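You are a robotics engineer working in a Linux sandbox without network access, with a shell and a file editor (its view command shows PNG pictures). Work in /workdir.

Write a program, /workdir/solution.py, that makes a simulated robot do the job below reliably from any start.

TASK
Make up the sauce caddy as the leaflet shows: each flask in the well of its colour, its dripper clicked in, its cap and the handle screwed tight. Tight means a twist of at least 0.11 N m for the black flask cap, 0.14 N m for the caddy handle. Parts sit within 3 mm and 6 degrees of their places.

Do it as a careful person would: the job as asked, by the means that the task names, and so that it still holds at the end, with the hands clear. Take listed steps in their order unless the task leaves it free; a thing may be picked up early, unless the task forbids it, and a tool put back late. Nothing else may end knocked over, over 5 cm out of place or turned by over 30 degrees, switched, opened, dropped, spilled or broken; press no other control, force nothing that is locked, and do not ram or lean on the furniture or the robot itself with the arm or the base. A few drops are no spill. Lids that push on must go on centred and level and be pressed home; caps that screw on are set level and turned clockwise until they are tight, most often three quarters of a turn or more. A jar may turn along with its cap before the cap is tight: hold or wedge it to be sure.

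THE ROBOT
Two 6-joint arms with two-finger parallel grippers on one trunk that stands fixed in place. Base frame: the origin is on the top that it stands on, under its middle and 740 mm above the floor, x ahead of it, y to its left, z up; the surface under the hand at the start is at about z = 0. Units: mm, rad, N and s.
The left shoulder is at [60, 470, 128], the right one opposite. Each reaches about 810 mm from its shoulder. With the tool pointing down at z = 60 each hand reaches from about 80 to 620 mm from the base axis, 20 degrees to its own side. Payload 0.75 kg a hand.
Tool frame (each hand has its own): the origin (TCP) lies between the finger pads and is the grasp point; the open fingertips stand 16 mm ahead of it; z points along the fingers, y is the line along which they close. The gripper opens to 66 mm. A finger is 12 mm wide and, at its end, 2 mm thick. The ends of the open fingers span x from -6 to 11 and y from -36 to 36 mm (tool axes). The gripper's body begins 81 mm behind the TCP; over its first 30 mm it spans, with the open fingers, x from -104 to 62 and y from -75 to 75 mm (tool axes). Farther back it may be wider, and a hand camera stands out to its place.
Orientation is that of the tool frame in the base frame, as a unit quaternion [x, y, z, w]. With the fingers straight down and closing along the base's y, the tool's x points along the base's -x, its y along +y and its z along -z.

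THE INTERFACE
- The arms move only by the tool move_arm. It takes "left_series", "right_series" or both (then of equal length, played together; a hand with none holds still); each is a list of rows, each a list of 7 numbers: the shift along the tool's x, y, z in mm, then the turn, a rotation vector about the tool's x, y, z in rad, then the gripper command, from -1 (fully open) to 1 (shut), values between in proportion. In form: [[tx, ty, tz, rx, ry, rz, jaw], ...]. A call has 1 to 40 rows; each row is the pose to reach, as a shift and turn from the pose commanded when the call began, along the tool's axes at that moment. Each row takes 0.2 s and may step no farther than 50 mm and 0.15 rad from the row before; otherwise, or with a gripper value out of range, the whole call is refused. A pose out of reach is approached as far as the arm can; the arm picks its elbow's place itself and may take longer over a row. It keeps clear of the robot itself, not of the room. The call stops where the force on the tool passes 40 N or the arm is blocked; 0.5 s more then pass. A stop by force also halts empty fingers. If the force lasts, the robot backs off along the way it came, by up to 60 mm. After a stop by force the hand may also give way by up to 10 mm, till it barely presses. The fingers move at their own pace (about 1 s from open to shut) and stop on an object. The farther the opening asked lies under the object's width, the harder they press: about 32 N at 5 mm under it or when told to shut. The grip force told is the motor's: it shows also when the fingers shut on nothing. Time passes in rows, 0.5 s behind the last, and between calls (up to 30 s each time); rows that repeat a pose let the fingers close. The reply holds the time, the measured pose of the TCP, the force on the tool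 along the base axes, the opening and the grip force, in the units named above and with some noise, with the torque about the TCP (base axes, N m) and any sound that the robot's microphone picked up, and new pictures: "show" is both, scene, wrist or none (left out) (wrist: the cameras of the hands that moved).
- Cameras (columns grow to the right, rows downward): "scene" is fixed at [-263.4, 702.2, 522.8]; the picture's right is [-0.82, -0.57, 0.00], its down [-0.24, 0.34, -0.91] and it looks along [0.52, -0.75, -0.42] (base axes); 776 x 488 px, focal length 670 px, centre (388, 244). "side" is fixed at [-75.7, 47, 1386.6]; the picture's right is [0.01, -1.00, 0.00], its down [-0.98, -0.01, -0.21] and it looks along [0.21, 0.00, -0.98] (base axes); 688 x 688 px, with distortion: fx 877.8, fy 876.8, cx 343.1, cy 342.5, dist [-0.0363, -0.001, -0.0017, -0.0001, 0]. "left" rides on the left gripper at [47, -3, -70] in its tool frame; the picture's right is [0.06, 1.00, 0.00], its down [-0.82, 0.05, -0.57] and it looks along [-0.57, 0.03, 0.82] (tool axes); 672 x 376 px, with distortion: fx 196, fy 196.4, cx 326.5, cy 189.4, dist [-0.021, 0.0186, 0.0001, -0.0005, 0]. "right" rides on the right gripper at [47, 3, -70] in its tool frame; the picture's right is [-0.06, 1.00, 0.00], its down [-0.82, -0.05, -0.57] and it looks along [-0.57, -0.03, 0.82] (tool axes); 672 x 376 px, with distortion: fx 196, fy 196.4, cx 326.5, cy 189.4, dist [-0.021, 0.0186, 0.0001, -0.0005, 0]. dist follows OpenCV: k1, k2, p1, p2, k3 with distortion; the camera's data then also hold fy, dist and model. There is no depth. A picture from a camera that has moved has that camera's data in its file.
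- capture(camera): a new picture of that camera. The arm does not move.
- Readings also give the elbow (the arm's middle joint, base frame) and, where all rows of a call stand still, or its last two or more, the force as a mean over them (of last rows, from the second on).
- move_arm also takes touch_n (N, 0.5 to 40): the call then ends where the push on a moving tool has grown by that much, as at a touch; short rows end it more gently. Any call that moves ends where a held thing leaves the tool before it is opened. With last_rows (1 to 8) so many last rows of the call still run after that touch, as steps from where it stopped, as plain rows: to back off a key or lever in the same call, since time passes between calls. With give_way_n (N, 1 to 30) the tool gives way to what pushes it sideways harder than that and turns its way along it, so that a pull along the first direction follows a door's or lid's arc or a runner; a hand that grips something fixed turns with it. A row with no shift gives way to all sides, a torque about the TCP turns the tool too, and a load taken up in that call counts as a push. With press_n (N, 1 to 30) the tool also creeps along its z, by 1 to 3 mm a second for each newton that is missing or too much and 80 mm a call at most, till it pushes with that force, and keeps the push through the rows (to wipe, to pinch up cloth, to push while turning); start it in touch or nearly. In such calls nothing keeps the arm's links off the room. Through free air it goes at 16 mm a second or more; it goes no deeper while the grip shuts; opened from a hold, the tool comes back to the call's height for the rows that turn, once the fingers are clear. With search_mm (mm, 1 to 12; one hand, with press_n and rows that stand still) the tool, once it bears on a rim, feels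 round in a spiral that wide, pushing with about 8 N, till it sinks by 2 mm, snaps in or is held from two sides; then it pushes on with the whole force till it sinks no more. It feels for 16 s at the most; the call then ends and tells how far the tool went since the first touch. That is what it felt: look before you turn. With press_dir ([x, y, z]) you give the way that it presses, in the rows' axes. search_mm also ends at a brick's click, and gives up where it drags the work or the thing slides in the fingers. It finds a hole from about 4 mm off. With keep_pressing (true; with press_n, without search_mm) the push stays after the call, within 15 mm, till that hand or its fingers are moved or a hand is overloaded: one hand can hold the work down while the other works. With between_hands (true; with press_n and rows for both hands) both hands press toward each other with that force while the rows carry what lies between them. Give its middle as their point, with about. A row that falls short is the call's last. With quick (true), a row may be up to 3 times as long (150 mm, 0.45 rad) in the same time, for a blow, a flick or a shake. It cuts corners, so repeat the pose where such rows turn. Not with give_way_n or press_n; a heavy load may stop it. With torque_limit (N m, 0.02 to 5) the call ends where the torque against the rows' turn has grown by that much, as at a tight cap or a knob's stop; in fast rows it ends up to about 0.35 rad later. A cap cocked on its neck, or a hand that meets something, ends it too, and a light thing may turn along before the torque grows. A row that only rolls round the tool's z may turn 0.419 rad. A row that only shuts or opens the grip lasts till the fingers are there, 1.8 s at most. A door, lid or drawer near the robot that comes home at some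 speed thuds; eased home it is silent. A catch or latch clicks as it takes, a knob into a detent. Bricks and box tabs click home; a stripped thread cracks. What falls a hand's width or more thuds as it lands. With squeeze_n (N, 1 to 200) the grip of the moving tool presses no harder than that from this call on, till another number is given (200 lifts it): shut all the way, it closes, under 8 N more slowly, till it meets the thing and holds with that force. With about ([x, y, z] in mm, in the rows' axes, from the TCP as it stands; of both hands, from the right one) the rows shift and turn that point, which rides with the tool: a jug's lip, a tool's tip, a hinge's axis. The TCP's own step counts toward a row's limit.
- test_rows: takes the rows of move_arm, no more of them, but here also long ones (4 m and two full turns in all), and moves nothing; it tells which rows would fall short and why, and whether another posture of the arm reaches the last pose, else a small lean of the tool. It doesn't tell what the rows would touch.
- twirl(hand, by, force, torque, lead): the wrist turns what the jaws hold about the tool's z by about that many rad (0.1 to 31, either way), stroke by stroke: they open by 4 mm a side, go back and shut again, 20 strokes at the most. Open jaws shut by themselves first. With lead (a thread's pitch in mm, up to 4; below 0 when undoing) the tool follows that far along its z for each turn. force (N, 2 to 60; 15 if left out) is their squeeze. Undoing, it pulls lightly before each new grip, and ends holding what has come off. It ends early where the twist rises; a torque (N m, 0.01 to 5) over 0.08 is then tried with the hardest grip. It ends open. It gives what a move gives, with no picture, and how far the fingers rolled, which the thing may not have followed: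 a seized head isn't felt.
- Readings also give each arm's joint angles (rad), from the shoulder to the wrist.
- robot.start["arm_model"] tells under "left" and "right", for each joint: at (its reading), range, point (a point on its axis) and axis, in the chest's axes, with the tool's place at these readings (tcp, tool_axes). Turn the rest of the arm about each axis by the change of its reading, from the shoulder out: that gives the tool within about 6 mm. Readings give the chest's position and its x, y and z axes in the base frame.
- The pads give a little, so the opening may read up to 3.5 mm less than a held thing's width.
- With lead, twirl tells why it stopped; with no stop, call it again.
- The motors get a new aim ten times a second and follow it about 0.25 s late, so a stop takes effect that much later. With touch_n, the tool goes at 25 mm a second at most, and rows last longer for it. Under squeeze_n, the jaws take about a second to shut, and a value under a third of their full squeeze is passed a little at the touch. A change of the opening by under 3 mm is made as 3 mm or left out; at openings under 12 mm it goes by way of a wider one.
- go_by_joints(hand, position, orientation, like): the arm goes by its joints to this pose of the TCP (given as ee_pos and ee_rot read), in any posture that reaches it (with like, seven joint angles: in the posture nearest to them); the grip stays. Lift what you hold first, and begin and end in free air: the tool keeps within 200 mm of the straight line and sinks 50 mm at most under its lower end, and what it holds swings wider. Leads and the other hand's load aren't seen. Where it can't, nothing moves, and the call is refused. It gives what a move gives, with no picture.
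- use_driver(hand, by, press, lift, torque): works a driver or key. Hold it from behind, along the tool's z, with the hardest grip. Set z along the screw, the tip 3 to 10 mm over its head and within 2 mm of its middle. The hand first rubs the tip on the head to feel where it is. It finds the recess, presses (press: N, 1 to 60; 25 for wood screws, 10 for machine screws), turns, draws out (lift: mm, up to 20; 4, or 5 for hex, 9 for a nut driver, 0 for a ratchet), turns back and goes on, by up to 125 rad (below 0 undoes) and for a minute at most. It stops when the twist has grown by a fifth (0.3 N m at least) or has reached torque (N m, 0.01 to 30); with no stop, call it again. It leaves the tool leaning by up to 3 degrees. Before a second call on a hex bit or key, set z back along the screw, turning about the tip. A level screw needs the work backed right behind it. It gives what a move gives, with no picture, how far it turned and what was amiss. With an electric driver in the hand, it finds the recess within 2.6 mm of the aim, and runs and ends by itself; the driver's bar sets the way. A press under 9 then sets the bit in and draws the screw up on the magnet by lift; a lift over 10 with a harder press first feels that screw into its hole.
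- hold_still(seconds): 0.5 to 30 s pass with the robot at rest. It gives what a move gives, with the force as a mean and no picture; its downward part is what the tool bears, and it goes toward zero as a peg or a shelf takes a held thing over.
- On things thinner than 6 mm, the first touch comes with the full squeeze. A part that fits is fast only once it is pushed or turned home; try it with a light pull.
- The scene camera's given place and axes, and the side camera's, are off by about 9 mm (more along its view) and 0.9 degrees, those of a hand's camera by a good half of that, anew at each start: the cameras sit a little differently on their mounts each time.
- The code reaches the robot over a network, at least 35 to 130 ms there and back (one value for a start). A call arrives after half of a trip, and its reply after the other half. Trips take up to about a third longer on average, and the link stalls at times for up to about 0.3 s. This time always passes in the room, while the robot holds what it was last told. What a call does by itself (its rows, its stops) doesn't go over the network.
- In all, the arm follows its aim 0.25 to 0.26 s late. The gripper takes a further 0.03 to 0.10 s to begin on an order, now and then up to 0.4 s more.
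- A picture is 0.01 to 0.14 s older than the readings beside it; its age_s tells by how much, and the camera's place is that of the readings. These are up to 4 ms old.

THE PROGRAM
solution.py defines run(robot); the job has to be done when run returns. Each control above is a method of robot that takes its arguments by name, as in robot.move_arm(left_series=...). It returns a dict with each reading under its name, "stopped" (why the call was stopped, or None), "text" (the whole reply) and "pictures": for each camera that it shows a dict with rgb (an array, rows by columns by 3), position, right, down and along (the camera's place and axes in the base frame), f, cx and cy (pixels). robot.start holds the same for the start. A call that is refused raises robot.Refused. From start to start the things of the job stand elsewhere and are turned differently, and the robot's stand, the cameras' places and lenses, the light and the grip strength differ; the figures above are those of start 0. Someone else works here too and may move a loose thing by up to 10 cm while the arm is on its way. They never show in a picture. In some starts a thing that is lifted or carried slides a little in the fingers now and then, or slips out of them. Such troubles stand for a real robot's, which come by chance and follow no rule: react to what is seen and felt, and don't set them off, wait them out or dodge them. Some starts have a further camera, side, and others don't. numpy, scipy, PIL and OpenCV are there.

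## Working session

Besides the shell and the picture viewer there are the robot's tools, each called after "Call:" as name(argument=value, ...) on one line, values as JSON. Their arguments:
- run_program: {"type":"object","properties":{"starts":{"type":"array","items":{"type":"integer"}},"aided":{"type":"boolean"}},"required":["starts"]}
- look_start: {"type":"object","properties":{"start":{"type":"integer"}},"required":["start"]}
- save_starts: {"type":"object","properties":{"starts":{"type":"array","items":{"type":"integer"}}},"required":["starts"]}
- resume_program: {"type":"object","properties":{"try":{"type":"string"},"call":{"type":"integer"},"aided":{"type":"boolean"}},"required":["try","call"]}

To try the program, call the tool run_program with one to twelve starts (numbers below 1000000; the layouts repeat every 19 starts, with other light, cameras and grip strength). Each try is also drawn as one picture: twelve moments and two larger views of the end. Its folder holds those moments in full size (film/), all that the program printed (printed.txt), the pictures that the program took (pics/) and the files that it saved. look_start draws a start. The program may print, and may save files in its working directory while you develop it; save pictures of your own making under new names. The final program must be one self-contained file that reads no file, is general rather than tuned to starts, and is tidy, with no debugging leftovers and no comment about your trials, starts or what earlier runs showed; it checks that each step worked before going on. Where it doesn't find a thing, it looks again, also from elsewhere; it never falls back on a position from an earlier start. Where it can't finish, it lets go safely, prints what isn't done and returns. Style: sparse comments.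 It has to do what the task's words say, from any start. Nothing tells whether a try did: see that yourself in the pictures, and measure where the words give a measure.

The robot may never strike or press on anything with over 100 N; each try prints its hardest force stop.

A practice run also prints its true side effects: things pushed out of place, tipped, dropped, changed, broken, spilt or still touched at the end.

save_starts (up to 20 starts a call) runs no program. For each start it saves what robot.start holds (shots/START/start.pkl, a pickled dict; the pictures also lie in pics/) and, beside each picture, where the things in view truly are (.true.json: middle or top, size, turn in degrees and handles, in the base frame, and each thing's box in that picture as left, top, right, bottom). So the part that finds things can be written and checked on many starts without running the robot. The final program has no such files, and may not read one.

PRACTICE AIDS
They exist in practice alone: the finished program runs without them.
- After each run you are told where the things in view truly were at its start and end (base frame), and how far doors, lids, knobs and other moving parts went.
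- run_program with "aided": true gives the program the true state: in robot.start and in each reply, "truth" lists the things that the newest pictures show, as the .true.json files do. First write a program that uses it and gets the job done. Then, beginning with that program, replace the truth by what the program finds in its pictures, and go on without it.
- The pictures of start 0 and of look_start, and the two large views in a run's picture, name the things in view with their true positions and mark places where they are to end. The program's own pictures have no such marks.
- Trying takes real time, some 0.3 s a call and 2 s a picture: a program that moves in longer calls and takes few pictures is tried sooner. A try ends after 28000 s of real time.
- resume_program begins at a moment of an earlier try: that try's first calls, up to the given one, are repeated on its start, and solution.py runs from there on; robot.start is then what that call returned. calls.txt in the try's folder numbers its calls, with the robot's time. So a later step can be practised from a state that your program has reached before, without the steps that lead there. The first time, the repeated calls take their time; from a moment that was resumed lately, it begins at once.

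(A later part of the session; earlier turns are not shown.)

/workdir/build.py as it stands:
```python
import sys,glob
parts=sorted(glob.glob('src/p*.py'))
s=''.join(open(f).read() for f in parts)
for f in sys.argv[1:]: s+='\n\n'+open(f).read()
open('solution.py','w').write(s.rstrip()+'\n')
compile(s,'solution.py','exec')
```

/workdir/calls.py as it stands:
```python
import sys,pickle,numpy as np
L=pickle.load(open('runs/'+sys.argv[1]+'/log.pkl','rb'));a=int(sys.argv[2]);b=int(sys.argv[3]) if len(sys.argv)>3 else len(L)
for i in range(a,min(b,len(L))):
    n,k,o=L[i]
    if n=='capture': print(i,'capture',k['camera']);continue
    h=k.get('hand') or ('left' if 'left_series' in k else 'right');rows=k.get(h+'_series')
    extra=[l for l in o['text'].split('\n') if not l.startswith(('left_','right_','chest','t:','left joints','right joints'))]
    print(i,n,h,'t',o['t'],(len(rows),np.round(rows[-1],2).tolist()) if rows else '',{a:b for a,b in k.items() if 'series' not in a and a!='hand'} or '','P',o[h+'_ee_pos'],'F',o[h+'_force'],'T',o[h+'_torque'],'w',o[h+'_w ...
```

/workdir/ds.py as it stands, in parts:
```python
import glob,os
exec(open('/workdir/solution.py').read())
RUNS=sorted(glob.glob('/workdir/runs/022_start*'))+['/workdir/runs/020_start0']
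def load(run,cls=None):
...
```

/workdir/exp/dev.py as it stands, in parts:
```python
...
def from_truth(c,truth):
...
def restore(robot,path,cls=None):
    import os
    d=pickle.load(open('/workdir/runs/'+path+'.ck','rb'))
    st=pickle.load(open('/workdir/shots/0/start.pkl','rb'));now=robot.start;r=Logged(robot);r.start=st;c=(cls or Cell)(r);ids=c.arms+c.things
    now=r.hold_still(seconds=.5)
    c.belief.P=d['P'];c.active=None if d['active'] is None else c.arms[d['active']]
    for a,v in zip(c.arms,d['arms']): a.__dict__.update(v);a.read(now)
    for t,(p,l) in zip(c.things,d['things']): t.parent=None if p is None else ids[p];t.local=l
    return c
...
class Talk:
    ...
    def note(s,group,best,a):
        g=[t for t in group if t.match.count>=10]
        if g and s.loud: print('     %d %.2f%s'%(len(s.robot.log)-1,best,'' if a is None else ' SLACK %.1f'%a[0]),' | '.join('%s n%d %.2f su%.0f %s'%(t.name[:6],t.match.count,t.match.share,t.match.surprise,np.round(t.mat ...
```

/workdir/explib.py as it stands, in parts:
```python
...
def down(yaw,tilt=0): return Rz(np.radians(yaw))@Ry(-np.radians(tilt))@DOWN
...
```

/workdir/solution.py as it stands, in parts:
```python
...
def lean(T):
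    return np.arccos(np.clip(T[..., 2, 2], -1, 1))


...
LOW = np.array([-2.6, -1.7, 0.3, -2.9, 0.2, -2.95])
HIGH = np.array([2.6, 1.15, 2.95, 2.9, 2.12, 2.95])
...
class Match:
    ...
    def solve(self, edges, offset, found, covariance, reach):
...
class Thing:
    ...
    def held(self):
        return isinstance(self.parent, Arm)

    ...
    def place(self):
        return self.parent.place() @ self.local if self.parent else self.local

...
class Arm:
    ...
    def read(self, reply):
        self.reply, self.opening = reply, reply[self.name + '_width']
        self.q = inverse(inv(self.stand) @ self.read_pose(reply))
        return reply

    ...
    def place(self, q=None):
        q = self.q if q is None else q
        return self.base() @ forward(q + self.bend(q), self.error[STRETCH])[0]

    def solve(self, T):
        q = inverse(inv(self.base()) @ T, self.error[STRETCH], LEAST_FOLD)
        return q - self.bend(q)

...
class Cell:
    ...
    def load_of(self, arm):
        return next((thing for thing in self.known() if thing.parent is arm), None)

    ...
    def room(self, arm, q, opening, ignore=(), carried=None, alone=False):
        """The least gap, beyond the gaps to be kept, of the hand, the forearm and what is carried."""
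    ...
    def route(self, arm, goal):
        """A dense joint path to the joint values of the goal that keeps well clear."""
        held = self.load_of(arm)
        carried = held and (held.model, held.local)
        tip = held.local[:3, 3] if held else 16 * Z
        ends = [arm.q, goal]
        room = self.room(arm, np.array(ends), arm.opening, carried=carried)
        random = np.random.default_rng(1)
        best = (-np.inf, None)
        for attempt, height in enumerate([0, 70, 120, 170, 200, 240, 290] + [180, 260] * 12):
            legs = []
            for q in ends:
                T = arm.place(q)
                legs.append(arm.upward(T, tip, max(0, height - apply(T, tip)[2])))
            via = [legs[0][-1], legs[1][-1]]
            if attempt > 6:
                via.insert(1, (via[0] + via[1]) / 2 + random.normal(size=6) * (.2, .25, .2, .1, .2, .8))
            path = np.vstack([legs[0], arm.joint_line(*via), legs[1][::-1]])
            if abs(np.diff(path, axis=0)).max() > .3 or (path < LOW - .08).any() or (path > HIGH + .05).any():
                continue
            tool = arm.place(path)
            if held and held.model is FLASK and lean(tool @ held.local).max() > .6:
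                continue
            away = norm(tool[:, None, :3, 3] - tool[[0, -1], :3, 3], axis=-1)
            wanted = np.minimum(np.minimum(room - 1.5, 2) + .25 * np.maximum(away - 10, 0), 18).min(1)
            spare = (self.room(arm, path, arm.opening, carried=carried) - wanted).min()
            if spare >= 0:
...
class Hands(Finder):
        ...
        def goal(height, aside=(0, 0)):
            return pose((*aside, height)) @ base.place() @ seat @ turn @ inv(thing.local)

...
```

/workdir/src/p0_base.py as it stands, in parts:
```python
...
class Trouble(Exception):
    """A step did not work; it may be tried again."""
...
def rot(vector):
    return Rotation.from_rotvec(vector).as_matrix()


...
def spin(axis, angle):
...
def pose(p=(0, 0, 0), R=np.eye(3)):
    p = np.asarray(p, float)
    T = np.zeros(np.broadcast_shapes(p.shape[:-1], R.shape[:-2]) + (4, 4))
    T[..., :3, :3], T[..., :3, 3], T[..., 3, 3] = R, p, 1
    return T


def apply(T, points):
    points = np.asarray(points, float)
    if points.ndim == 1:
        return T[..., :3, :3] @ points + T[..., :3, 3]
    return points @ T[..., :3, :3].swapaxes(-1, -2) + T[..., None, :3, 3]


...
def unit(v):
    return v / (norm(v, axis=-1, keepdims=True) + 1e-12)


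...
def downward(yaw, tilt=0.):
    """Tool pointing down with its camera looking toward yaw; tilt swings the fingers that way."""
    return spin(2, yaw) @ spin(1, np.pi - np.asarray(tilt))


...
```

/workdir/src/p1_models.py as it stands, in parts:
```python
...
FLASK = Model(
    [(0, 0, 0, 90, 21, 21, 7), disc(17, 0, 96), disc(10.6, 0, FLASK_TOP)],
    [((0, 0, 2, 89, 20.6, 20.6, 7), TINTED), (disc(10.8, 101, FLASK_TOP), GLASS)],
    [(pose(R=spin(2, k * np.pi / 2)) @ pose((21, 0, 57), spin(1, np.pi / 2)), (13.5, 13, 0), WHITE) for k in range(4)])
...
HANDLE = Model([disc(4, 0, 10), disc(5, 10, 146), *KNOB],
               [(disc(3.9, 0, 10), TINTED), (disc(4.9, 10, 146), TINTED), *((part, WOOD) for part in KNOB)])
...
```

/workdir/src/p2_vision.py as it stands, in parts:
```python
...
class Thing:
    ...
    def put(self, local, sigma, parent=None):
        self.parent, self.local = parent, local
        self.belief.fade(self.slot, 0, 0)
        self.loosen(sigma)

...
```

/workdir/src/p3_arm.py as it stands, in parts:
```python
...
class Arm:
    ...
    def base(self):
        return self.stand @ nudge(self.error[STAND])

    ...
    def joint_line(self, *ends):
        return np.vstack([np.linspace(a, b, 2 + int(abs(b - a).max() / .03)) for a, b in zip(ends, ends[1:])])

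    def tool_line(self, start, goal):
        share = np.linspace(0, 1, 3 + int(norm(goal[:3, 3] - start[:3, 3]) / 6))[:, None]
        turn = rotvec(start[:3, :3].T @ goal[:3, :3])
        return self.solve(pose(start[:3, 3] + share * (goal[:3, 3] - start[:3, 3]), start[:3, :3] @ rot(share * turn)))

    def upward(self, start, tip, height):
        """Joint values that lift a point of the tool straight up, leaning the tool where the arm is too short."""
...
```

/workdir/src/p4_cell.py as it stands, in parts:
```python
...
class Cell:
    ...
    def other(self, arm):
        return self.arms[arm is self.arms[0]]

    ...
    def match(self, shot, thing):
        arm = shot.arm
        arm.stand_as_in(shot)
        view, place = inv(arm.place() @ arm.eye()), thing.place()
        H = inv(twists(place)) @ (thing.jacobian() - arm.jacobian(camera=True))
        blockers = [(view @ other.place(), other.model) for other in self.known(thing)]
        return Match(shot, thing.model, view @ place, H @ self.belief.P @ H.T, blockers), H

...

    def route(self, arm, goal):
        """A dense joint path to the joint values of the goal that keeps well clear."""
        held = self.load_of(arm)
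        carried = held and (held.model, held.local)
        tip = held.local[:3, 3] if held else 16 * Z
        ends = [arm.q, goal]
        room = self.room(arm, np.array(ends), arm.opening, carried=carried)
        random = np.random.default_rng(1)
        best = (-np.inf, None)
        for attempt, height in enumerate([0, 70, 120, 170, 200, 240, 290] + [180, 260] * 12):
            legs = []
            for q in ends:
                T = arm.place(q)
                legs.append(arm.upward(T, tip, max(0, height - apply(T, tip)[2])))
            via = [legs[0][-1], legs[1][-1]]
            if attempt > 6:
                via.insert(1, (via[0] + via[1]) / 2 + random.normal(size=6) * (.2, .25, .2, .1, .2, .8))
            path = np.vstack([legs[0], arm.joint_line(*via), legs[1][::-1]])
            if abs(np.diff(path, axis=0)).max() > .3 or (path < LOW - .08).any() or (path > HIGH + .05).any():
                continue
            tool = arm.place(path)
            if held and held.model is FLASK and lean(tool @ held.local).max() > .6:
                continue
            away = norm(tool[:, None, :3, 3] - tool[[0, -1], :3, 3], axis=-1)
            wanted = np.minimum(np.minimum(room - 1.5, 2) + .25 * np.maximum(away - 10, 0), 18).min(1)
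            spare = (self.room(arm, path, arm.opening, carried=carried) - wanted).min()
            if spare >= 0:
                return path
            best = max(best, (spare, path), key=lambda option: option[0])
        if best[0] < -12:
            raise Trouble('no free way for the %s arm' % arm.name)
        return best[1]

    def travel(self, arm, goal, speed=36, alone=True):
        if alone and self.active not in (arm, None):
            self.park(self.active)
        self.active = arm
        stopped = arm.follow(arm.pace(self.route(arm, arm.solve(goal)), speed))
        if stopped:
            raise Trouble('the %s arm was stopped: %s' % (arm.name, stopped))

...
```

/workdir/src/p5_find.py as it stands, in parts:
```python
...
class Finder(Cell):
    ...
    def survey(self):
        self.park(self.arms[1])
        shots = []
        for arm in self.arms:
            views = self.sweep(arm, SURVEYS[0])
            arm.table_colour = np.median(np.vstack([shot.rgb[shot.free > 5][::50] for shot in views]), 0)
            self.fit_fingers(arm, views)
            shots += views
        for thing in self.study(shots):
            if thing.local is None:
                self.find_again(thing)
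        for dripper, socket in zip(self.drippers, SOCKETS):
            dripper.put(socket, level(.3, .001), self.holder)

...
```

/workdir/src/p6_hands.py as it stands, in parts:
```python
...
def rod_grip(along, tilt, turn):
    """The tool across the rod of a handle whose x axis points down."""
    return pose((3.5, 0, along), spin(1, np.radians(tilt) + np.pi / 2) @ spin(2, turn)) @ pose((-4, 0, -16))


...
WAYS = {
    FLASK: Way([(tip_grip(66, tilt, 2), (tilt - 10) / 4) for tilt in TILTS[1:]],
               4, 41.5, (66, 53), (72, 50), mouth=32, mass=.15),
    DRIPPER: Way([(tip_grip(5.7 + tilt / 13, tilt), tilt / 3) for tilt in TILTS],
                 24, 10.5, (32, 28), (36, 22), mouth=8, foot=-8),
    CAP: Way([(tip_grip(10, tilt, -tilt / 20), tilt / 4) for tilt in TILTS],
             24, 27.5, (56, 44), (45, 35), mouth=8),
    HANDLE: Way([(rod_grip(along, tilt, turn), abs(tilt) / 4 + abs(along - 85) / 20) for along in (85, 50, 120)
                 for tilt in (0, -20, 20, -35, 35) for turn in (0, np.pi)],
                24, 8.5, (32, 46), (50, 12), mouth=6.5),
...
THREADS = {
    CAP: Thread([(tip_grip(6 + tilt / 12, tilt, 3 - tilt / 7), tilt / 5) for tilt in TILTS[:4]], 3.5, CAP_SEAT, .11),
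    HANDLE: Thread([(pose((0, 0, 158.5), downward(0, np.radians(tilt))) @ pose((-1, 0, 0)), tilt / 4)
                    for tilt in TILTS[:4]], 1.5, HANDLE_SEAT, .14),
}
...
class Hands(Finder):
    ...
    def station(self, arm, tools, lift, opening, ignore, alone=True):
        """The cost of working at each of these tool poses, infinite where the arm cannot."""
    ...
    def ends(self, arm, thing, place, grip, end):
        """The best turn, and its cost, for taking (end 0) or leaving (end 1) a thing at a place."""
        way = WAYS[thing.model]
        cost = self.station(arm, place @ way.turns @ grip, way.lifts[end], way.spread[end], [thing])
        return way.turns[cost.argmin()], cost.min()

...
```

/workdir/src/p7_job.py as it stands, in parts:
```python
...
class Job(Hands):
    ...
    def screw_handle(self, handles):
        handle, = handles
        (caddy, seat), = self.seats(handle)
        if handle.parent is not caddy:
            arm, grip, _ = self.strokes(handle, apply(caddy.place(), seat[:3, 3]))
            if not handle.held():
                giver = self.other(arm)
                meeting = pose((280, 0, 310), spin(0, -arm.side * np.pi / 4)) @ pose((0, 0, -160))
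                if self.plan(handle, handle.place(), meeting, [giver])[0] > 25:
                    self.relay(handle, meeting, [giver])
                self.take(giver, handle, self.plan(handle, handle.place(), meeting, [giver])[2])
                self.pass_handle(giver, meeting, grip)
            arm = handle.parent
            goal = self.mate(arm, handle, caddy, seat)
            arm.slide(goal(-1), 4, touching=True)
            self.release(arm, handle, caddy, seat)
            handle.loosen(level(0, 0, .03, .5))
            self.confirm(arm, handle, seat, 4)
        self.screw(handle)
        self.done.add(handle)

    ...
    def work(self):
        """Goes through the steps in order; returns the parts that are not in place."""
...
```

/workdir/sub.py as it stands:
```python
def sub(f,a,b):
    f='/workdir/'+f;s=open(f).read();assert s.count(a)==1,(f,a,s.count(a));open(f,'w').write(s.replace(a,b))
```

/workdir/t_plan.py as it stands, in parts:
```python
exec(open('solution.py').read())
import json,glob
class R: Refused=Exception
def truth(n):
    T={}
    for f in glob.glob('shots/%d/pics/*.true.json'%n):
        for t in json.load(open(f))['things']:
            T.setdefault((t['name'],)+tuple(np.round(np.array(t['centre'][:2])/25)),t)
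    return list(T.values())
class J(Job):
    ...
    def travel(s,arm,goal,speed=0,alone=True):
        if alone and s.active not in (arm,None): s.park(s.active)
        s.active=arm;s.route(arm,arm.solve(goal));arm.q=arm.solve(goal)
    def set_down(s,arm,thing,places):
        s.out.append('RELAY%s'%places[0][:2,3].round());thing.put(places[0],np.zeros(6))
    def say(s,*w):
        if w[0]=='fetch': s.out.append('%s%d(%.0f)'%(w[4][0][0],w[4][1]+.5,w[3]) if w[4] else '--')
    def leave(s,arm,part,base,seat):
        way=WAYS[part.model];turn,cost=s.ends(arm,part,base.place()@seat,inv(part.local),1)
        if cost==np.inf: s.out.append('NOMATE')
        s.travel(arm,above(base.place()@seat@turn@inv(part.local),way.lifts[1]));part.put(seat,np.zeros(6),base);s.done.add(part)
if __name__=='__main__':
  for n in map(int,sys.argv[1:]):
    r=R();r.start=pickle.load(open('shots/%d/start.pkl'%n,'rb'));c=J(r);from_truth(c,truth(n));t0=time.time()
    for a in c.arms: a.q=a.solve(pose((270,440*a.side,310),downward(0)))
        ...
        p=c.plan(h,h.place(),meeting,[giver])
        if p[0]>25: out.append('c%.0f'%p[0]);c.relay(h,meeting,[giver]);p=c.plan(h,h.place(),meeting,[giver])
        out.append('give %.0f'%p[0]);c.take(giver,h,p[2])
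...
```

```bash
cd /workdir && cat > /tmp/dbg.py <<'EOF'
src=open('/workdir/t_plan.py').read()
sol=open('/workdir/solution.py').read()
sol=sol.replace("            if abs(np.diff(path, axis=0)).max() > .3 or","            DBG.append((height,abs(np.diff(path, axis=0)).max(),(path-LOW).min(0).round(2),(HIGH-path).min(0).round(2),held and lean(arm.place(path) @ held.local).max(),self.room(arm, path, arm.opening, carried=carried).min()))\n            if abs(np.diff(path, axis=0)).max() > .3 or").replace("        best = (-np.inf, None)\n        for attempt","        best = (-np.inf, None);DBG.clear()\n        for attempt")
DBG=[]
src=src.replace("exec(open('solution.py').read())","exec(sol)")
src=src.replace("s.active=arm;s.route(arm,arm.solve(goal));arm.q=arm.solve(goal)","""s.active=arm
        try: s.route(arm,arm.solve(goal))
        except Trouble:
            h=s.load_of(arm);print('from',arm.q,arm.place()[:3,3],'to',arm.solve(goal),goal[:3,3],goal[:3,2],'held',h and h.name,'open',arm.opening,s.room(arm,np.array([arm.q,arm.solve(goal)]),arm.opening,carried=h and (h.model,h.local)))
            for d in DBG[:9]: print(d)
            raise
        arm.q=arm.solve(goal)""")
exec(src)
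EOF
python /tmp/dbg.py 1 5 8 2>&1 | sed 's/np.float64//g;s/array//g' | cut -c1-220
```

```text
from [-0.14 -0.45  1.73  0.    1.86 -0.14] [270. 440. 310.] to [-1.98 -0.    2.32  1.03  0.69 -1.79] [ 20.82 108.72  71.11] [ 0.36 -0.53 -0.77] held None open 66.0 [155.    3.6]
(0, (0.029672881513668425), ([0.62, 1.25, 1.43, 2.9 , 0.49, 1.16]), ([2.74, 1.15, 0.63, 1.87, 0.26, 3.09]), None, (-15.255489124097835))
(70, (0.029672881513668425), ([0.62, 1.25, 1.43, 2.9 , 0.49, 1.16]), ([2.74, 1.15, 0.63, 1.87, 0.26, 3.09]), None, (-11.327681997436937))
(120, (0.029672881513668425), ([0.62, 1.25, 1.43, 2.9 , 0.49, 1.16]), ([2.74, 1.15, 0.63, 1.87, 0.26, 3.09]), None, (-1.9367177296215174))
(170, (0.029672881513668425), ([0.62, 1.25, 1.43, 2.9 , 0.49, 1.16]), ([2.74, 1.15, 0.63, 1.87, 0.26, 3.09]), None, (-0.374427890108187))
(200, (0.029672881513668425), ([0.62, 1.25, 1.43, 2.9 , 0.49, 1.16]), ([2.74, 1.15, 0.63, 1.87, 0.26, 3.09]), None, (0.0441514616393377))
(240, (0.029672881513668425), ([0.62, 1.25, 1.43, 2.9 , 0.49, 1.16]), ([2.74, 1.15, 0.63, 1.87, 0.26, 3.09]), None, (0.4550501062628385))
(290, (0.029701243548362566), ([0.62, 1.25, 1.43, 2.9 , 0.49, 1.16]), ([2.74, 1.15, 0.63, 1.87, 0.26, 3.09]), None, (0.7426152492835953))
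(180, (0.02996897470717208), ([0.62, 1.25, 1.43, 2.9 , 0.49, 1.16]), ([2.74, 1.15, 0.63, 1.87, 0.26, 3.09]), None, (-1.959480714165366))
(260, (0.029541090359695543), ([0.62, 1.25, 1.43, 2.9 , 0.49, 1.16]), ([2.74, 1.15, 0.63, 1.87, 0.26, 3.09]), None, (-3.099670260890605))
1 11s l10(4) l10(3) l10(1) l10(0) | l20(12) r20(12) r0(6) r0(5) | l40(16) ERR Trouble('no free way for the left arm')
from [-0.6   0.65  1.   -0.39  2.07  2.51] [367.74 177.54 151.54] to [-1.41  0.85  0.69  0.66  1.37 -1.28] [ 275.03 -111.59  137.54] [ 0.63 -0.12 -0.77] held yellow flask open 66.0 [70. 15.]
(0, (0.02980983091639766), ([1.19, 2.35, 0.39, 2.51, 1.17, 1.67]), ([3.2 , 0.3 , 1.95, 2.24, 0.05, 0.44]), (0.9226975986003665), (-23.38807991002568))
(70, (0.029828887583617902), ([1.19, 2.35, 0.35, 2.51, 1.17, 1.67]), ([3.2 , 0.3 , 1.95, 2.24, 0.05, 0.44]), (0.9174150462739565), (-23.281583847625313))
(120, (0.03831986998549819), ([1.18, 2.35, 0.15, 2.47, 1.17, 1.67]), ([ 3.2 ,  0.26,  1.95,  2.24, -0.1 ,  0.44]), (0.8747883119064954), (-13.398429945294014))
(170, (0.04603225431058405), ([1.18, 2.35, 0.15, 2.37, 1.17, 1.67]), ([ 3.2 ,  0.25,  1.95,  2.22, -0.29,  0.44]), (0.8110682931119997), (-2.5337561566662115))
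(200, (0.054143093132635156), ([1.17, 2.35, 0.15, 2.32, 1.17, 1.67]), ([ 3.2 ,  0.26,  1.95,  2.21, -0.35,  0.44]), (0.7515287713947649), (14.999999999999986))
(240, (0.05568863628930365), ([1.16, 2.3 , 0.15, 2.32, 1.17, 1.67]), ([ 3.18,  0.26,  1.95,  2.19, -0.35,  0.44]), (0.6726874401432603), (14.999999999999986))
(290, (0.06279195616690869), ([1.15, 2.18, 0.15, 2.31, 1.17, 1.67]), ([ 3.16,  0.26,  1.95,  2.16, -0.36,  0.44]), (0.5833018673735761), (14.999999999999986))
(180, (0.05984088818302297), ([1.18, 2.35, 0.15, 2.33, 1.17, 1.67]), ([ 3.2 ,  0.18,  1.95,  2.22, -0.35,  0.44]), (1.063857590690838), (-12.943169471822777))
(260, (0.060528326487544915), ([1.16, 2.25, 0.15, 2.32, 1.17, 1.67]), ([ 3.18,  0.26,  1.95,  2.18, -0.35,  0.44]), (0.8311637428427805), (14.999999999999986))
5 4s l20(7) l40(13) ERR Trouble('no free way for the left arm')
from [ 1.1   0.37  1.19  0.    1.58 -0.04] [272.83 -56.39 187.  ] to [ 1.89 -0.05  2.2  -0.19  0.77 -0.67] [ -21.28 -136.88   74.66] [ 0.05  0.26 -0.96] held None open 66.0 [26.73 32.  ]
(0, (0.02963377290403546), ([3.7 , 1.65, 0.89, 2.71, 0.57, 2.28]), ([0.71, 0.78, 0.75, 2.9 , 0.54, 2.99]), None, (-40.91387887482114))
(70, (0.029968512255691415), ([3.7 , 1.63, 0.89, 2.71, 0.57, 2.27]), ([0.71, 0.78, 0.75, 2.9 , 0.54, 2.99]), None, (-40.93562380375596))
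(120, (0.029564839839100188), ([3.7 , 1.55, 0.89, 2.71, 0.57, 2.23]), ([0.71, 0.78, 0.75, 2.9 , 0.54, 2.99]), None, (-39.905925274465325))
(170, (0.02931215770652207), ([3.7 , 1.51, 0.89, 2.71, 0.57, 2.2 ]), ([0.71, 0.78, 0.75, 2.9 , 0.54, 2.99]), None, (-38.56794790255219))
(200, (0.02931215770652207), ([3.7 , 1.49, 0.78, 2.71, 0.57, 2.19]), ([0.71, 0.77, 0.75, 2.9 , 0.44, 2.99]), None, (-38.50379164361351))
(240, (0.029895181323581932), ([3.7 , 1.49, 0.6 , 2.71, 0.57, 2.17]), ([0.71, 0.74, 0.75, 2.9 , 0.29, 2.99]), None, (-40.696101010850214))
(290, (0.07125730958039844), ([3.7 , 1.49, 0.19, 2.71, 0.57, 2.15]), ([0.71, 0.6 , 0.75, 2.9 , 0.02, 2.99]), None, (-40.896770809258385))
(180, (0.02975960094269725), ([3.7 , 1.5 , 0.86, 2.7 , 0.57, 2.2 ]), ([0.71, 0.77, 0.75, 2.9 , 0.51, 2.99]), None, (-40.98710459598749))
(260, (0.03727853113847712), ([3.7 , 1.49, 0.47, 2.71, 0.57, 2.16]), ([0.71, 0.7 , 0.75, 2.9 , 0.2 , 2.93]), None, (-40.90901323013151))
8 6s l30(7) l10(2) l10(1) l10(1) | r10(10) r10(9) r0(5) r0(5) | r10(5) Sl20/12 r10(3) Sl0/32 r0(0) Sr0/32 r0(0) Sr0/32 | Sr0/32 cinf ERR Trouble('no free way for the right arm')
```

```bash
cd /workdir && cat > /tmp/ho.py <<'EOF'
exec(open('/workdir/t_plan.py').read().split("if __name__")[0])
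n=12;r=R();r.start=pickle.load(open('shots/%d/start.pkl'%n,'rb'));c=J(r);from_truth(c,truth(n));h=c.handle;way=WAYS[HANDLE]
for arm in c.arms:
  giver=c.other(arm);meeting = pose((280, 0, 310), spin(0, -arm.side * np.pi / 4)) @ pose((0, 0, -160))
  labels=[(a,t,u) for a in (85,50,120) for t in (0,-20,20,-35,35) for u in (0,1)]
  for lab,(grip,cost) in zip(labels,way.grips):
    arm.q=arm.solve(pose((270,440*arm.side,310),downward(0)))
    turn,cost=c.ends(giver,h,meeting,grip,1)
    if cost==np.inf: print(arm.name,lab,'inf');continue
    giver.q=giver.solve(meeting@turn@grip);h.put(inv(grip),np.zeros(6),giver)
    print(arm.name,lab,round(cost,1),[round(c.station(arm, h.place() @ way.turns @ g, 1, 56, [h], alone=False).min(),1) for g,_ in THREADS[HANDLE].grips])
  break
EOF
python /tmp/ho.py | sed 's/np.float64//g'
```

```text
left (85, 0, 0) 0.4 [(0.5), (0.5), (0.4), (1.4)]
left (85, 0, 1) 1.3 [(0.5), (0.5), (0.4), (1.1)]
left (85, -20, 0) 1.8 [(0.5), (0.5), (0.4), (1.1)]
left (85, -20, 1) 1.9 [(0.5), (0.5), (0.4), (1.1)]
left (85, 20, 0) 0.2 [(inf), (1.2), (1.5), (2.0)]
left (85, 20, 1) 1.2 [(0.5), (0.5), (0.4), (1.9)]
left (85, -35, 0) 2.1 [(0.5), (0.5), (0.4), (1.1)]
left (85, -35, 1) 2.2 [(0.5), (0.5), (0.4), (1.1)]
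left (85, 35, 0) 0.2 [(inf), (inf), (inf), (3.6)]
left (85, 35, 1) 1.1 [(1.5), (0.9), (1.3), (2.1)]
left (50, 0, 0) 0.5 [(0.5), (0.5), (0.4), (1.1)]
left (50, 0, 1) 1.3 [(0.5), (0.5), (0.4), (1.1)]
left (50, -20, 0) 1.9 [(0.5), (0.5), (0.4), (1.1)]
left (50, -20, 1) 1.9 [(0.5), (0.5), (0.4), (1.1)]
left (50, 20, 0) 0.2 [(0.7), (1.0), (1.3), (2.0)]
left (50, 20, 1) 1.1 [(0.5), (0.5), (0.4), (1.1)]
left (50, -35, 0) 2.1 [(0.5), (0.5), (0.4), (1.1)]
left (50, -35, 1) 2.1 [(0.5), (0.5), (0.4), (1.1)]
left (50, 35, 0) 0.2 [(inf), (inf), (inf), (5.8)]
left (50, 35, 1) 1.1 [(0.5), (0.7), (1.3), (2.1)]
left (120, 0, 0) 0.3 [(5.0), (5.8), (inf), (inf)]
left (120, 0, 1) 1.2 [(5.0), (5.8), (inf), (inf)]
left (120, -20, 0) 1.6 [(0.8), (1.0), (1.3), (1.8)]
left (120, -20, 1) 1.8 [(0.8), (1.0), (1.3), (1.8)]
left (120, 20, 0) 0.2 [(inf), (inf), (inf), (inf)]
left (120, 20, 1) 1.2 [(inf), (inf), (inf), (inf)]
left (120, -35, 0) 2.1 [(0.7), (0.8), (0.8), (1.1)]
left (120, -35, 1) 2.2 [(0.7), (0.6), (0.4), (1.1)]
left (120, 35, 0) 1.1 [(inf), (inf), (inf), (inf)]
left (120, 35, 1) 1.8 [(inf), (inf), (inf), (inf)]
```

```bash
cd /workdir && cat > /tmp/ed.py <<'EOF'
exec(open('/workdir/sub.py').read())
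s=open('/workdir/src/p4_cell.py').read()
a=s.index('    def route(self, arm, goal):');b=s.index('    def travel(')
s=s[:a]+'''    def route(self, arm, goal):
        """A dense joint path to the joint values of the goal: up, if need be in toward the shoulder, across and down."""
        held = self.load_of(arm)
        carried = held and (held.model, held.local)
        tip = held.local[:3, 3] if held else 16 * Z
        ends = np.array([arm.q, goal])
        room = self.room(arm, ends, arm.opening, carried=carried)
        best = (-np.inf, None)
        for inward in (0, 80, 160, 240):
            for height in (0, 70, 120, 170, 200, 240, 290):
                legs = []
                for T in arm.place(ends):
                    leg = arm.upward(T, tip, max(0, height - apply(T, tip)[2]))
                    top, out = arm.place(leg[-1]), (T - arm.base())[:3, 3] * (1, 1, 0)
                    legs.append(np.vstack([leg, arm.tool_line(top, pose(-unit(out) * np.clip(norm(out) - 260, 0, inward)) @ top)]))
                path = np.vstack([legs[0], arm.joint_line(legs[0][-1], legs[1][-1]), legs[1][::-1]])
                tool = arm.place(path)
                if held and held.model is FLASK:
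                    axis = (tool @ held.local)[:, :3, 2]
                    back = unit(np.cross(axis, Z)) * np.maximum(lean(tool @ held.local) - .2, 0)[:, None]
                    path = arm.solve(pose(tool[:, :3, 3], rot(back) @ tool[:, :3, :3]))
                path = np.clip(path, np.minimum(LOW - .08, ends.min(0)), np.maximum(HIGH + .03, ends.max(0)))
                tool = arm.place(path)
                if abs(np.diff(path, axis=0)).max() > .3 or held and held.model is FLASK and lean(tool @ held.local).max() > .55:
                    continue
                away = norm(tool[:, None, :3, 3] - tool[[0, -1], :3, 3], axis=-1)
                wanted = np.minimum(np.minimum(room - 1.5, 2) + .25 * np.maximum(away - 10, 0), 18).min(1)
                spare = (self.room(arm, path, arm.opening, carried=carried) - wanted).min()
                if spare >= 0:
                    return path
                best = max(best, (spare, path), key=lambda option: option[0])
        if best[0] < -18:
            raise Trouble('no free way for the %s arm' % arm.name)
        return best[1]

'''+s[b:]
open('/workdir/src/p4_cell.py','w').write(s)
sub('src/p6_hands.py','''(rod_grip(along, tilt, turn), abs(tilt) / 4 + abs(along - 85) / 20) for along in (85, 50, 120)
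                 for tilt in (0, -20, 20, -35, 35) for turn in (0, np.pi)],''','''(rod_grip(along, tilt, turn), abs(tilt) / 4 + abs(along - 85) / 20 + 20 * (along + 2 * tilt > 100))
                 for along in (85, 50, 120) for tilt in (0, -20, 20, -35, 35) for turn in (0, np.pi)],''')
sub('src/p7_job.py','[giver])[0] > 25:','[giver])[0] > 20:')
sub('t_plan.py','if p[0]>25','if p[0]>20')
sub('t_plan.py',"s.active=arm;s.route(arm,arm.solve(goal));arm.q=arm.solve(goal)","""s.active=arm;p=s.route(arm,arm.solve(goal));h=s.load_of(arm);g=s.room(arm,p,arm.opening,carried=h and (h.model,h.local));arm.q=arm.solve(goal)
        if g.min()<min(g[0],g[-1],10)-2: s.out.append('[gap %.0f]'%g.min())""")
EOF
python /tmp/ed.py; python build.py exp/dev.py && (OMP_NUM_THREADS=1 timeout 560 python t_plan.py 0 1 2 3 4 5 6 7 8 9 > /tmp/a.txt 2>&1 & OMP_NUM_THREADS=1 timeout 560 python t_plan.py 10 11 12 13 14 15 16 17 18 > /tmp/b.txt 2>&1; wait; cat /tmp/a.txt /tmp/b.txt)
```

```text
0 7s l10(1) l10(1) l10(2) l10(1) | l20(15) r20(12) r10(10) r0(6) [gap 6] | r30(10) Sl0/32 r20(6) Sl0/32 r10(4) [gap 6] Sl0/32 r0(2) [gap 7] Sl0/32 | Sl0/32 give 4 knob 1
1 8s l10(4) l10(3) l10(1) l10(0) | l20(12) r20(12) r0(6) [gap 5] r0(5) | l40(16) Sl0/16 l0(4) ERR Trouble('no free way for the left arm')
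2 9s l10(1) l10(1) l10(1) l10(1) | l30(16) r20(12) [gap 6] l20(12) r10(11) | r30(11) Sl0/32 l20(9) Sl0/32 r20(7) Sl0/32 r10(6) Sl0/32 | Sl0/32 give 14 knob 1
3 6s l10(1) l10(1) l10(1) r10(0) | r20(12) [gap 7] r20(12) r0(6) [gap 8] r0(5) | r20(7) Sl0/32 r20(7) Sl0/32 r0(1) Sl0/32 r0(1) Sl0/32 | Sl0/32 give 6 knob 1
4 7s l10(1) l10(2) l10(1) l10(1) | r20(12) r10(9) r0(8) [gap 6] r0(5) | r10(4) Sl0/32 l10(3) Sl0/32 r0(3) Sr0/32 r0(0) [gap 8] Sr0/32 | Sl0/32 give 3 knob 1
5 8s l20(7) l40(13) r30(7) r10(1) | r0(6) r0(6) r0(5) [gap 4] r0(5) | r0(2) [gap 6] Sr0/32 r0(1) Sr0/32 r0(1) Sr0/32 r0(0) Sr0/32 | Sr0/32 cinf RELAY[ 200. -146.] give 6 knob 1
6 10s l10(3) l10(1) l10(1) l10(0) | l30(21) r40(21) r40(20) r30(16) [gap 6] | r40(13) Sl0/32 l40(12) Sl0/32 l40(12) Sl30/12 r30(10) Sl0/32 | Sl10/12 give 4 knob 0
7 8s l20(5) l10(1) l10(1) l10(0) | r30(16) l30(16) r20(12) [gap 6] r10(9) | l30(9) Sl0/32 r20(6) [gap 6] Sl0/32 r10(4) Sl0/32 l0(2) [gap 7] Sl0/32 | Sl0/32 give 4 knob 1
8 6s l30(7) l10(2) l10(1) l10(1) | r10(10) r10(9) r0(5) [gap 8] r0(5) | r10(5) Sl20/12 r10(3) Sl0/32 r0(0) [gap 7] Sr0/32 r0(0) Sr0/32 | Sr0/32 cinf RELAY[200. -56.] give 6 knob 1
9 8s l20(3) l10(1) l10(1) l10(0) | r30(16) l30(16) l20(15) r20(14) [gap 7] | r50(16) Sl20/12 r40(14) Sl0/32 r30(9) [gap 6] Sl30/12 r20(8) Sl0/32 | Sl20/12 give 4 knob 0
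10 8s l20(4) l10(1) l10(1) l10(1) | r20(12) r10(10) r0(5) [gap 6] r0(5) | l10(6) Sl10/16 l0(2) Sl0/32 r0(0) [gap 6] Sr0/32 r0(0) Sr0/32 | Sr20/16 cinf RELAY[ 170. -116.] give 6 knob 0
11 6s l10(1) l10(1) l10(0) l10(0) | r10(10) r10(9) r0(5) r0(5) | l10(4) Sl0/32 r10(3) Sl0/32 r0(1) Sl0/24 r0(0) Sr0/32 | Sl0/32 give 3 knob 1
12 9s l10(2) l10(1) l10(1) l10(1) | r30(16) l30(16) r20(12) r10(9) [gap 6] | r30(10) Sl0/32 l30(9) Sl0/32 r20(7) Sl0/32 r10(3) [gap 6] Sl0/32 | Sl0/32 c32 RELAY[200.  56.] give 6 knob 1
13 6s l20(6) l20(3) l10(1) r10(0) | r10(12) r0(8) r0(5) r0(5) | r20(6) Sl20/16 r0(3) Sl0/32 r0(0) [gap 7] Sr0/32 r0(0) Sr0/32 | Sr0/32 cinf RELAY[ 200. -146.] give 6 knob 1
14 6s l10(0) l10(1) l10(0) l10(1) | r20(12) r10(9) r0(6) [gap 6] r0(5) | r20(6) [gap 7] Sl0/32 r10(4) Sl0/32 r0(1) [gap 7] Sr0/32 r0(1) [gap 6] Sr0/32 | Sl0/32 give 4 knob 1
15 10s l10(1) l10(1) l10(0) l10(1) | l10(12) r10(9) l0(8) r0(8) | r20(9) Sl0/32 r10(3) Sl0/32 r0(3) Sl10/32 l0(3) Sl0/32 | Sl0/32 give 3 knob 1
16 5s l30(6) l20(4) l10(1) l10(1) [gap 7] | r10(9) r0(6) r0(5) [gap 8] r0(5) | r10(4) Sr20/16 r0(1) Sr0/32 r0(1) [gap 6] Sr0/32 r0(0) Sr0/32 | Sr0/32 give 19 knob 1
17 7s l30(7) l10(1) [gap 7] l10(1) l10(1) | r30(17) r30(16) r10(12) r10(9) [gap 6] | r20(6) [gap 8] Sl0/32 r10(3) [gap 8] Sl0/32 l0(0) [gap 8] Sl0/32 l0(0) Sl0/32 | Sl0/32 give 4 knob 1
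18 7s l10(1) l10(1) l10(1) l10(2) | r30(16) r20(16) r10(10) r10(9) | r30(10) Sl0/32 l30(9) Sl0/32 r10(5) Sl0/32 r10(3) [gap 8] Sl0/32 | Sl0/32 give 3 knob 1
```

```bash
cd /workdir && cat > /tmp/dbg.py <<'EOF'
src=open('/workdir/t_plan.py').read()
sol=open('/workdir/solution.py').read()
sol=sol.replace("                if abs(np.diff(path, axis=0)).max() > .3 or","                g=self.room(arm, path, arm.opening, carried=carried);DBG.append((inward,height,abs(np.diff(path, axis=0)).max().round(2),g.min().round(),tool[g.argmin(),:3,3].round(),path[g.argmin()]))\n                if abs(np.diff(path, axis=0)).max() > .3 or").replace("        best = (-np.inf, None)\n        for inward","        best = (-np.inf, None);DBG.clear()\n        for inward")
DBG=[]
src=src.replace("exec(open('solution.py').read())","exec(sol)")
src=src.replace("s.active=arm;p=s.route(arm,arm.solve(goal));","""s.active=arm
        try: p=s.route(arm,arm.solve(goal))
        except Trouble:
            h=s.load_of(arm);print('from',arm.q,arm.place()[:3,3],'to',arm.solve(goal),goal[:3,3],goal[:3,2],'held',h and h.name,'open',arm.opening,s.room(arm,np.array([arm.q,arm.solve(goal)]),arm.opening,carried=h and (h.model,h.local)))
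            for d in DBG: print(d)
            raise
        """)
exec(src)
EOF
python /tmp/dbg.py 1 2>&1 | sed 's/np.float64//g;s/array//g' | cut -c1-220
```

```text
from [-1.6  -0.3   2.19  0.44  0.65 -0.68] [100.64  98.49 187.11] to [-1.51  0.87  0.72  0.    1.55 -0.39] [ 95.75 -96.6   71.  ] [ 0. -0. -1.] held None open 66.0 [24.25 15.99]
(0, 0, (0.03), (-40.0), ([106., -45., 151.]), ([-1.55,  0.39,  1.32,  0.18,  1.19, -0.51]))
(0, 70, (0.03), (-40.0), ([107., -38., 166.]), ([-1.55,  0.34,  1.35,  0.2 ,  1.18, -0.52]))
(0, 120, (0.04), (-40.0), ([108., -45., 195.]), ([-1.55,  0.35,  1.24,  0.2 ,  1.27, -0.52]))
(0, 170, (0.04), (-40.0), ([107., -57., 217.]), ([-1.54,  0.4 ,  1.09,  0.16,  1.36, -0.5 ]))
(0, 200, (0.04), (-41.0), ([104., -51., 246.]), ([-1.54,  0.35,  1.08,  0.15,  1.37, -0.48]))
(0, 240, (0.04), (-40.0), ([ 98., -70., 276.]), ([-1.53,  0.46,  0.79,  0.07,  1.53, -0.43]))
(0, 290, (0.04), (-41.0), ([ 96., -66., 323.]), ([-1.53,  0.41,  0.74,  0.06,  1.54, -0.41]))
(80, 0, (0.06), (-38.0), ([ 91., -22.,  71.]), ([-1.51,  0.54,  1.32,  0.  ,  1.29, -0.39]))
(80, 70, (0.07), (-38.0), ([ 91., -22.,  86.]), ([-1.51,  0.52,  1.29,  0.  ,  1.33, -0.39]))
(80, 120, (0.1), (-38.0), ([ 91., -27., 136.]), ([-1.51,  0.5 ,  1.17,  0.  ,  1.46, -0.39]))
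(80, 170, (0.1), (-38.0), ([ 92., -31., 186.]), ([-1.51,  0.43,  1.11,  0.  ,  1.48, -0.39]))
(80, 200, (0.1), (-38.0), ([ 92., -41., 216.]), ([-1.51,  0.42,  1.03,  0.  ,  1.51, -0.39]))
(80, 240, (0.09), (-38.0), ([ 92., -44., 255.]), ([-1.51,  0.38,  0.98,  0.  ,  1.5 , -0.39]))
(80, 290, (0.09), (-38.0), ([ 93., -53., 305.]), ([-1.51,  0.36,  0.88,  0.  ,  1.49, -0.39]))
(160, 0, (0.07), (-38.0), ([ 91., -22.,  71.]), ([-1.51,  0.54,  1.31,  0.  ,  1.29, -0.39]))
(160, 70, (0.07), (-38.0), ([ 91., -22.,  86.]), ([-1.51,  0.53,  1.29,  0.  ,  1.33, -0.39]))
(160, 120, (0.11), (-38.0), ([ 91., -28., 136.]), ([-1.51,  0.5 ,  1.16,  0.  ,  1.46, -0.39]))
(160, 170, (0.11), (-38.0), ([ 92., -32., 186.]), ([-1.51,  0.43,  1.11,  0.  ,  1.49, -0.39]))
(160, 200, (0.11), (-38.0), ([ 92., -37., 216.]), ([-1.51,  0.41,  1.05,  0.  ,  1.5 , -0.39]))
(160, 240, (0.1), (-38.0), ([ 93., -52., 255.]), ([-1.51,  0.42,  0.92,  0.  ,  1.52, -0.39]))
(160, 290, (0.09), (-38.0), ([ 95., -79., 305.]), ([-1.51,  0.5 ,  0.64,  0.  ,  1.59, -0.39]))
(240, 0, (0.07), (-38.0), ([ 91., -21.,  71.]), ([-1.51,  0.53,  1.32,  0.  ,  1.28, -0.39]))
(240, 70, (0.07), (-38.0), ([ 91., -21.,  86.]), ([-1.51,  0.52,  1.3 ,  0.  ,  1.32, -0.39]))
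(240, 120, (0.11), (-38.0), ([ 91., -26., 136.]), ([-1.51,  0.49,  1.17,  0.  ,  1.46, -0.39]))
(240, 170, (0.11), (-38.0), ([ 92., -36., 186.]), ([-1.51,  0.45,  1.08,  0.  ,  1.5 , -0.39]))
(240, 200, (0.11), (-38.0), ([ 92., -41., 216.]), ([-1.51,  0.43,  1.02,  0.  ,  1.51, -0.39]))
(240, 240, (0.1), (-38.0), ([ 94., -63., 255.]), ([-1.51,  0.47,  0.83,  0.  ,  1.56, -0.39]))
(240, 290, (0.1), (-38.0), ([ 95., -78., 305.]), ([-1.51,  0.5 ,  0.64,  0.  ,  1.59, -0.39]))
1 12s l10(4) l10(3) l10(1) l10(0) | l20(12) r20(12) r0(6) [gap 5] r0(5) | l40(16) Sl0/16 l0(4) ERR Trouble('no free way for the left arm')
```

```bash
cd /workdir && cat > /tmp/ed.py <<'EOF'
exec(open('/workdir/sub.py').read())
sub('src/p4_cell.py','''                    top, out = arm.place(leg[-1]), (T - arm.base())[:3, 3] * (1, 1, 0)
                    legs.append(np.vstack([leg, arm.tool_line(top, pose(-unit(out) * np.clip(norm(out) - 260, 0, inward)) @ top)]))
''','''                    top, home = arm.place(leg[-1]), (np.array([300, 260 * arm.side, 0]) - T[:3, 3]) * (1, 1, 0)
                    legs.append(np.vstack([leg, arm.tool_line(top, pose(unit(home) * min(norm(home), inward)) @ top)]))
''')
sub('src/p4_cell.py','up, if need be in toward the shoulder, across and down','up, if need be toward open ground, across and down')
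EOF
python /tmp/ed.py; python build.py exp/dev.py && (OMP_NUM_THREADS=1 timeout 560 python t_plan.py 0 1 2 3 4 5 6 7 8 9 > /tmp/a.txt 2>&1 & OMP_NUM_THREADS=1 timeout 560 python t_plan.py 10 11 12 13 14 15 16 17 18 > /tmp/b.txt 2>&1; wait; cat /tmp/a.txt /tmp/b.txt | sed 's/ \[gap [4-9]\]//g' | grep -E 'ERR|gap|inf|NOM')
```

```text
1 12s l10(4) l10(3) l10(1) l10(0) | l20(12) r20(12) r0(6) r0(5) | l40(16) Sl0/16 l0(4) [gap 0] Sl0/32 r0(1) Sl0/32 r0(1) Sl30/8 | Sl0/16 give 4 knob 1
5 7s l20(7) l40(13) r30(7) r10(1) | r0(6) r0(6) r0(5) r0(5) | r0(2) Sr0/32 r0(1) Sr0/32 r0(1) Sr0/32 r0(0) Sr0/32 | Sr0/32 cinf RELAY[ 200. -146.] give 6 knob 1
8 6s l30(7) l10(2) l10(1) l10(1) | r10(10) r10(9) r0(5) r0(5) | r10(5) Sl20/12 r10(3) Sl0/32 r0(0) Sr0/32 r0(0) Sr0/32 | Sr0/32 cinf RELAY[200. -56.] give 6 knob 1
10 8s l20(4) l10(1) l10(1) l10(1) | r20(12) r10(10) r0(5) r0(5) | l10(6) Sl10/16 l0(2) Sl0/32 r0(0) Sr0/32 r0(0) Sr0/32 | Sr20/16 cinf RELAY[ 170. -116.] give 6 knob 0
13 6s l20(6) l20(3) l10(1) r10(0) | r10(12) r0(8) r0(5) r0(5) | r20(6) Sl20/16 r0(3) Sl0/32 r0(0) Sr0/32 r0(0) Sr0/32 | Sr0/32 cinf RELAY[ 200. -146.] give 6 knob 1
```

```bash
cd /workdir && df -h . | tail -1; du -sh runs runs/020_start0; ls runs/020_start0/pics | head; ls runs/020_start0/pics | wc -l; head -5 runs/020_start0/calls.txt | cut -c1-200; python - <<'EOF'
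import pickle,cv2,numpy as np,glob
L=pickle.load(open('runs/022_start21/log.pkl','rb'))
f=sorted(glob.glob('runs/022_start21/pics/*.png'));print(f[:8])
caps=[(i,o) for i,(n,k,o) in enumerate(L) if n=='capture'];print([i for i,_ in caps][:5])
o=caps[0][1];p=list(o['pictures'].values())[0]
for x in f[:8]:
    im=cv2.imread(x)[:,:,::-1]
    if im.shape==p['rgb'].shape: print(x,abs(im.astype(int)-p['rgb']).max())
print(o.keys());print(o['truth'][:1])
EOF
free -g | head -2
```

```text
/dev/vda        252G  3.5G   78G   5% /
1.5G	runs
000_left.json
000_left.png
000_right.json
000_right.png
000_scene.json
000_scene.png
000_side.json
000_side.png
004_left.json
004_left.png
180
1 2.4 s move_arm
2 6.6 s move_arm
3 6.6 s capture
4 9.0 s move_arm
5 9.1 s capture
['runs/022_start21/pics/000_left.png', 'runs/022_start21/pics/000_right.png', 'runs/022_start21/pics/000_scene.png', 'runs/022_start21/pics/000_side.png', 'runs/022_start21/pics/004_left.png', 'runs/022_start21/pics/006_left.png', 'runs/022_start21/pics/009_left.png', 'runs/022_start21/pics/011_left.png']
[3, 5, 7, 9, 11]
runs/022_start21/pics/000_left.png 251
runs/022_start21/pics/000_right.png 250
runs/022_start21/pics/004_left.png 0
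runs/022_start21/pics/006_left.png 209
runs/022_start21/pics/009_left.png 231
runs/022_start21/pics/011_left.png 235
dict_keys(['stopped', 'text', 'taken', 'truth', 'pictures'])
[{'name': 'sauce caddy', 'centre': [293.0, 90.0, 20.0], 'size': [148.0, 148.0, 40.0], 'yaw': 84.0, 'tilt': 0, 'foot_top_z': [0.0, 40.0]}]
               total        used        free      shared  buff/cache   available
Mem:               3           0           3           0           0           3
```

```bash
cd /workdir && cat > exp/full.py <<'EOF'
import pickle, time, sys, traceback, os
np.set_printoptions(precision=2,suppress=True,linewidth=200)
class Logged:
    def __init__(s,robot):
        s.r=robot;s.start=robot.start;s.Refused=robot.Refused;s.n=0;s.t=0;s.f=open('log.pk','wb');s.put('start',{},robot.start);s.truth=[]
    def put(s,*e): pickle.dump(e,s.f);s.f.flush()
    def __getattr__(s,name):
        def call(**k):
            o=getattr(s.r,name)(**k);s.n+=1;s.t=o.get('t',s.t);s.put(name,k,o);s.truth=o.get('truth') or s.truth
            extra=[l for l in o['text'].split('\n') if 'sound' in l.lower() or 'heard' in l.lower()]
            if o.get('stopped') or extra: s.c.say('!!',o.get('stopped'),*extra)
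            return o
        return call
class Dev(Job):
    def __init__(s,robot):
        s.out=open('say.txt','w');robot.c=s;super().__init__(robot)
    def say(s,*w): print('%d %.0fs'%(s.robot.n,s.robot.t),*[round(x,3) if isinstance(x,float) else x for x in w],file=s.out,flush=True)
    def say_find(s,t,p,sh): s.say('   find',t.name,p[:2,3].round(),round(sh,2))
    def note(s,group,best,a):
        g=[t for t in group if t.match.count>=10]
        if g: s.say('      look %.2f%s'%(best,'' if a is None else ' SLACK %.1f'%a[0]),' | '.join('%s n%d %.2f su%.0f %s'%(t.name[:6],t.match.count,t.match.share,t.match.surprise,np.round(t.match.step[:3],1)) for t in g))
    def attempt(s,step,*a):
        try: step(*a);s.say('OK',step.__name__);ok=True
        except (Trouble,s.robot.Refused) as e:
            s.say('TROUBLE',step.__name__,e,'<',' '.join('%s:%d'%(f.name,f.lineno) for f in traceback.extract_tb(sys.exc_info()[2])[1:]));print(s.robot.n,e);ok=False
            s.troubles=getattr(s,'troubles',0)+1
            if s.troubles>MAX_TROUBLES: raise SystemExit
        s.dump();return ok
    def dump(c):
        ids=c.arms+c.things;n=c.things[-1].slot.stop
        d=dict(P=c.belief.P[:n,:n],active=c.active and c.arms.index(c.active),done=[ids.index(t) for t in c.done],
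           arms=[{k:getattr(a,k) for k in ('error','table_colour','jaw','load','slack','q_seen','mount','aimed','q','opening','reply')} for a in c.arms],
           things=[(t.parent and ids.index(t.parent),t.local) for t in c.things])
        os.makedirs('ck',exist_ok=True);pickle.dump(d,open('ck/%d.ck'%c.robot.n,'wb'))
    def restore(c,path):
        d=pickle.load(open(path,'rb'));ids=c.arms+c.things
        c.belief.P=d['P'];c.active=None if d['active'] is None else c.arms[d['active']];c.done={ids[k] for k in d['done']}
        for a,v in zip(c.arms,d['arms']): a.__dict__.update(v)
        for t,(p,l) in zip(c.things,d['things']): t.parent=None if p is None else ids[p];t.local=l
        c.survey=lambda:None
MAX_TROUBLES=8
RESUME=None
def run(robot):
    t0=time.process_time();r=Logged(robot)
    if RESUME: r.start=pickle.load(open('/workdir/shots/0/start.pkl','rb'))
    c=Dev(r)
    if RESUME: c.restore('/workdir/runs/%s/ck/%d.ck'%RESUME)
    try: print('missing',c.work())
    except SystemExit: print('gave up')
    except Exception: traceback.print_exc(file=sys.stdout);traceback.print_exc(file=c.out)
    print('cpu %.0f calls %d'%(time.process_time()-t0,r.n))
EOF
cat > logs.py <<'EOF'
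import pickle,os
def load_log(run):
    d=run if run.startswith('/') else '/workdir/runs/'+run
    if os.path.exists(d+'/log.pkl'): return pickle.load(open(d+'/log.pkl','rb'))
    L=[];f=open(d+'/log.pk','rb')
    while True:
        try: L.append(pickle.load(f))
        except EOFError: return L
EOF
sed -i "s#^L=pickle.load(open('runs/'+sys.argv\[1\]+'/log.pkl','rb'));#from logs import load_log\nL=load_log(sys.argv[1]);#" calls.py; head -3 calls.py
python - <<'EOF'
from logs import *
L=load_log('020_start0')
for n,k,o in L:
    if 'snap' in o['text']: print(o['text']);break
EOF
python build.py exp/full.py
```

```text
import sys,pickle,numpy as np
from logs import load_log
L=load_log(sys.argv[1]);a=int(sys.argv[2]);b=int(sys.argv[3]) if len(sys.argv)>3 else len(L)
t: 227.8
left_ee_pos: [311.2, 91.2, 154.9]
left_ee_rot: [0.432, 0.884, -0.096, 0.149]
left_force: [1.8, -2.9, 16.2]
left_torque: [0.08, 0.0, 0.02]
left_width: 10.4
left_grasp_force: 32.3
left_joint angles: [0.979, 0.12, 0.0, 1.709, 0.019, 0.958, 0.061]
left_elbow: [113.0, 391.0, 419.2]
right_ee_pos: [268.2, -440.5, 306.5]
right_ee_rot: [0.007, 1.0, -0.014, 0.003]
right_force: [1.9, 1.3, 2.7]
right_torque: [0.07, -0.05, -0.06]
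right_width: 65.9
right_grasp_force: 0.0
right_joint angles: [0.169, -0.456, 0.0, 1.747, -0.03, 1.848, 0.175]
right_elbow: [-17.0, -483.0, 424.0]
left joints allow a turn about the tool's z of: [2.967, -2.967]
chest position: [-0.1, 0.1, 128.0]
chest axes: [[1.0, 0.0, 0.0002], [0.0, 1.0, 0.0001], [-0.0002, -0.0001, 1.0]]
heard: snap
```

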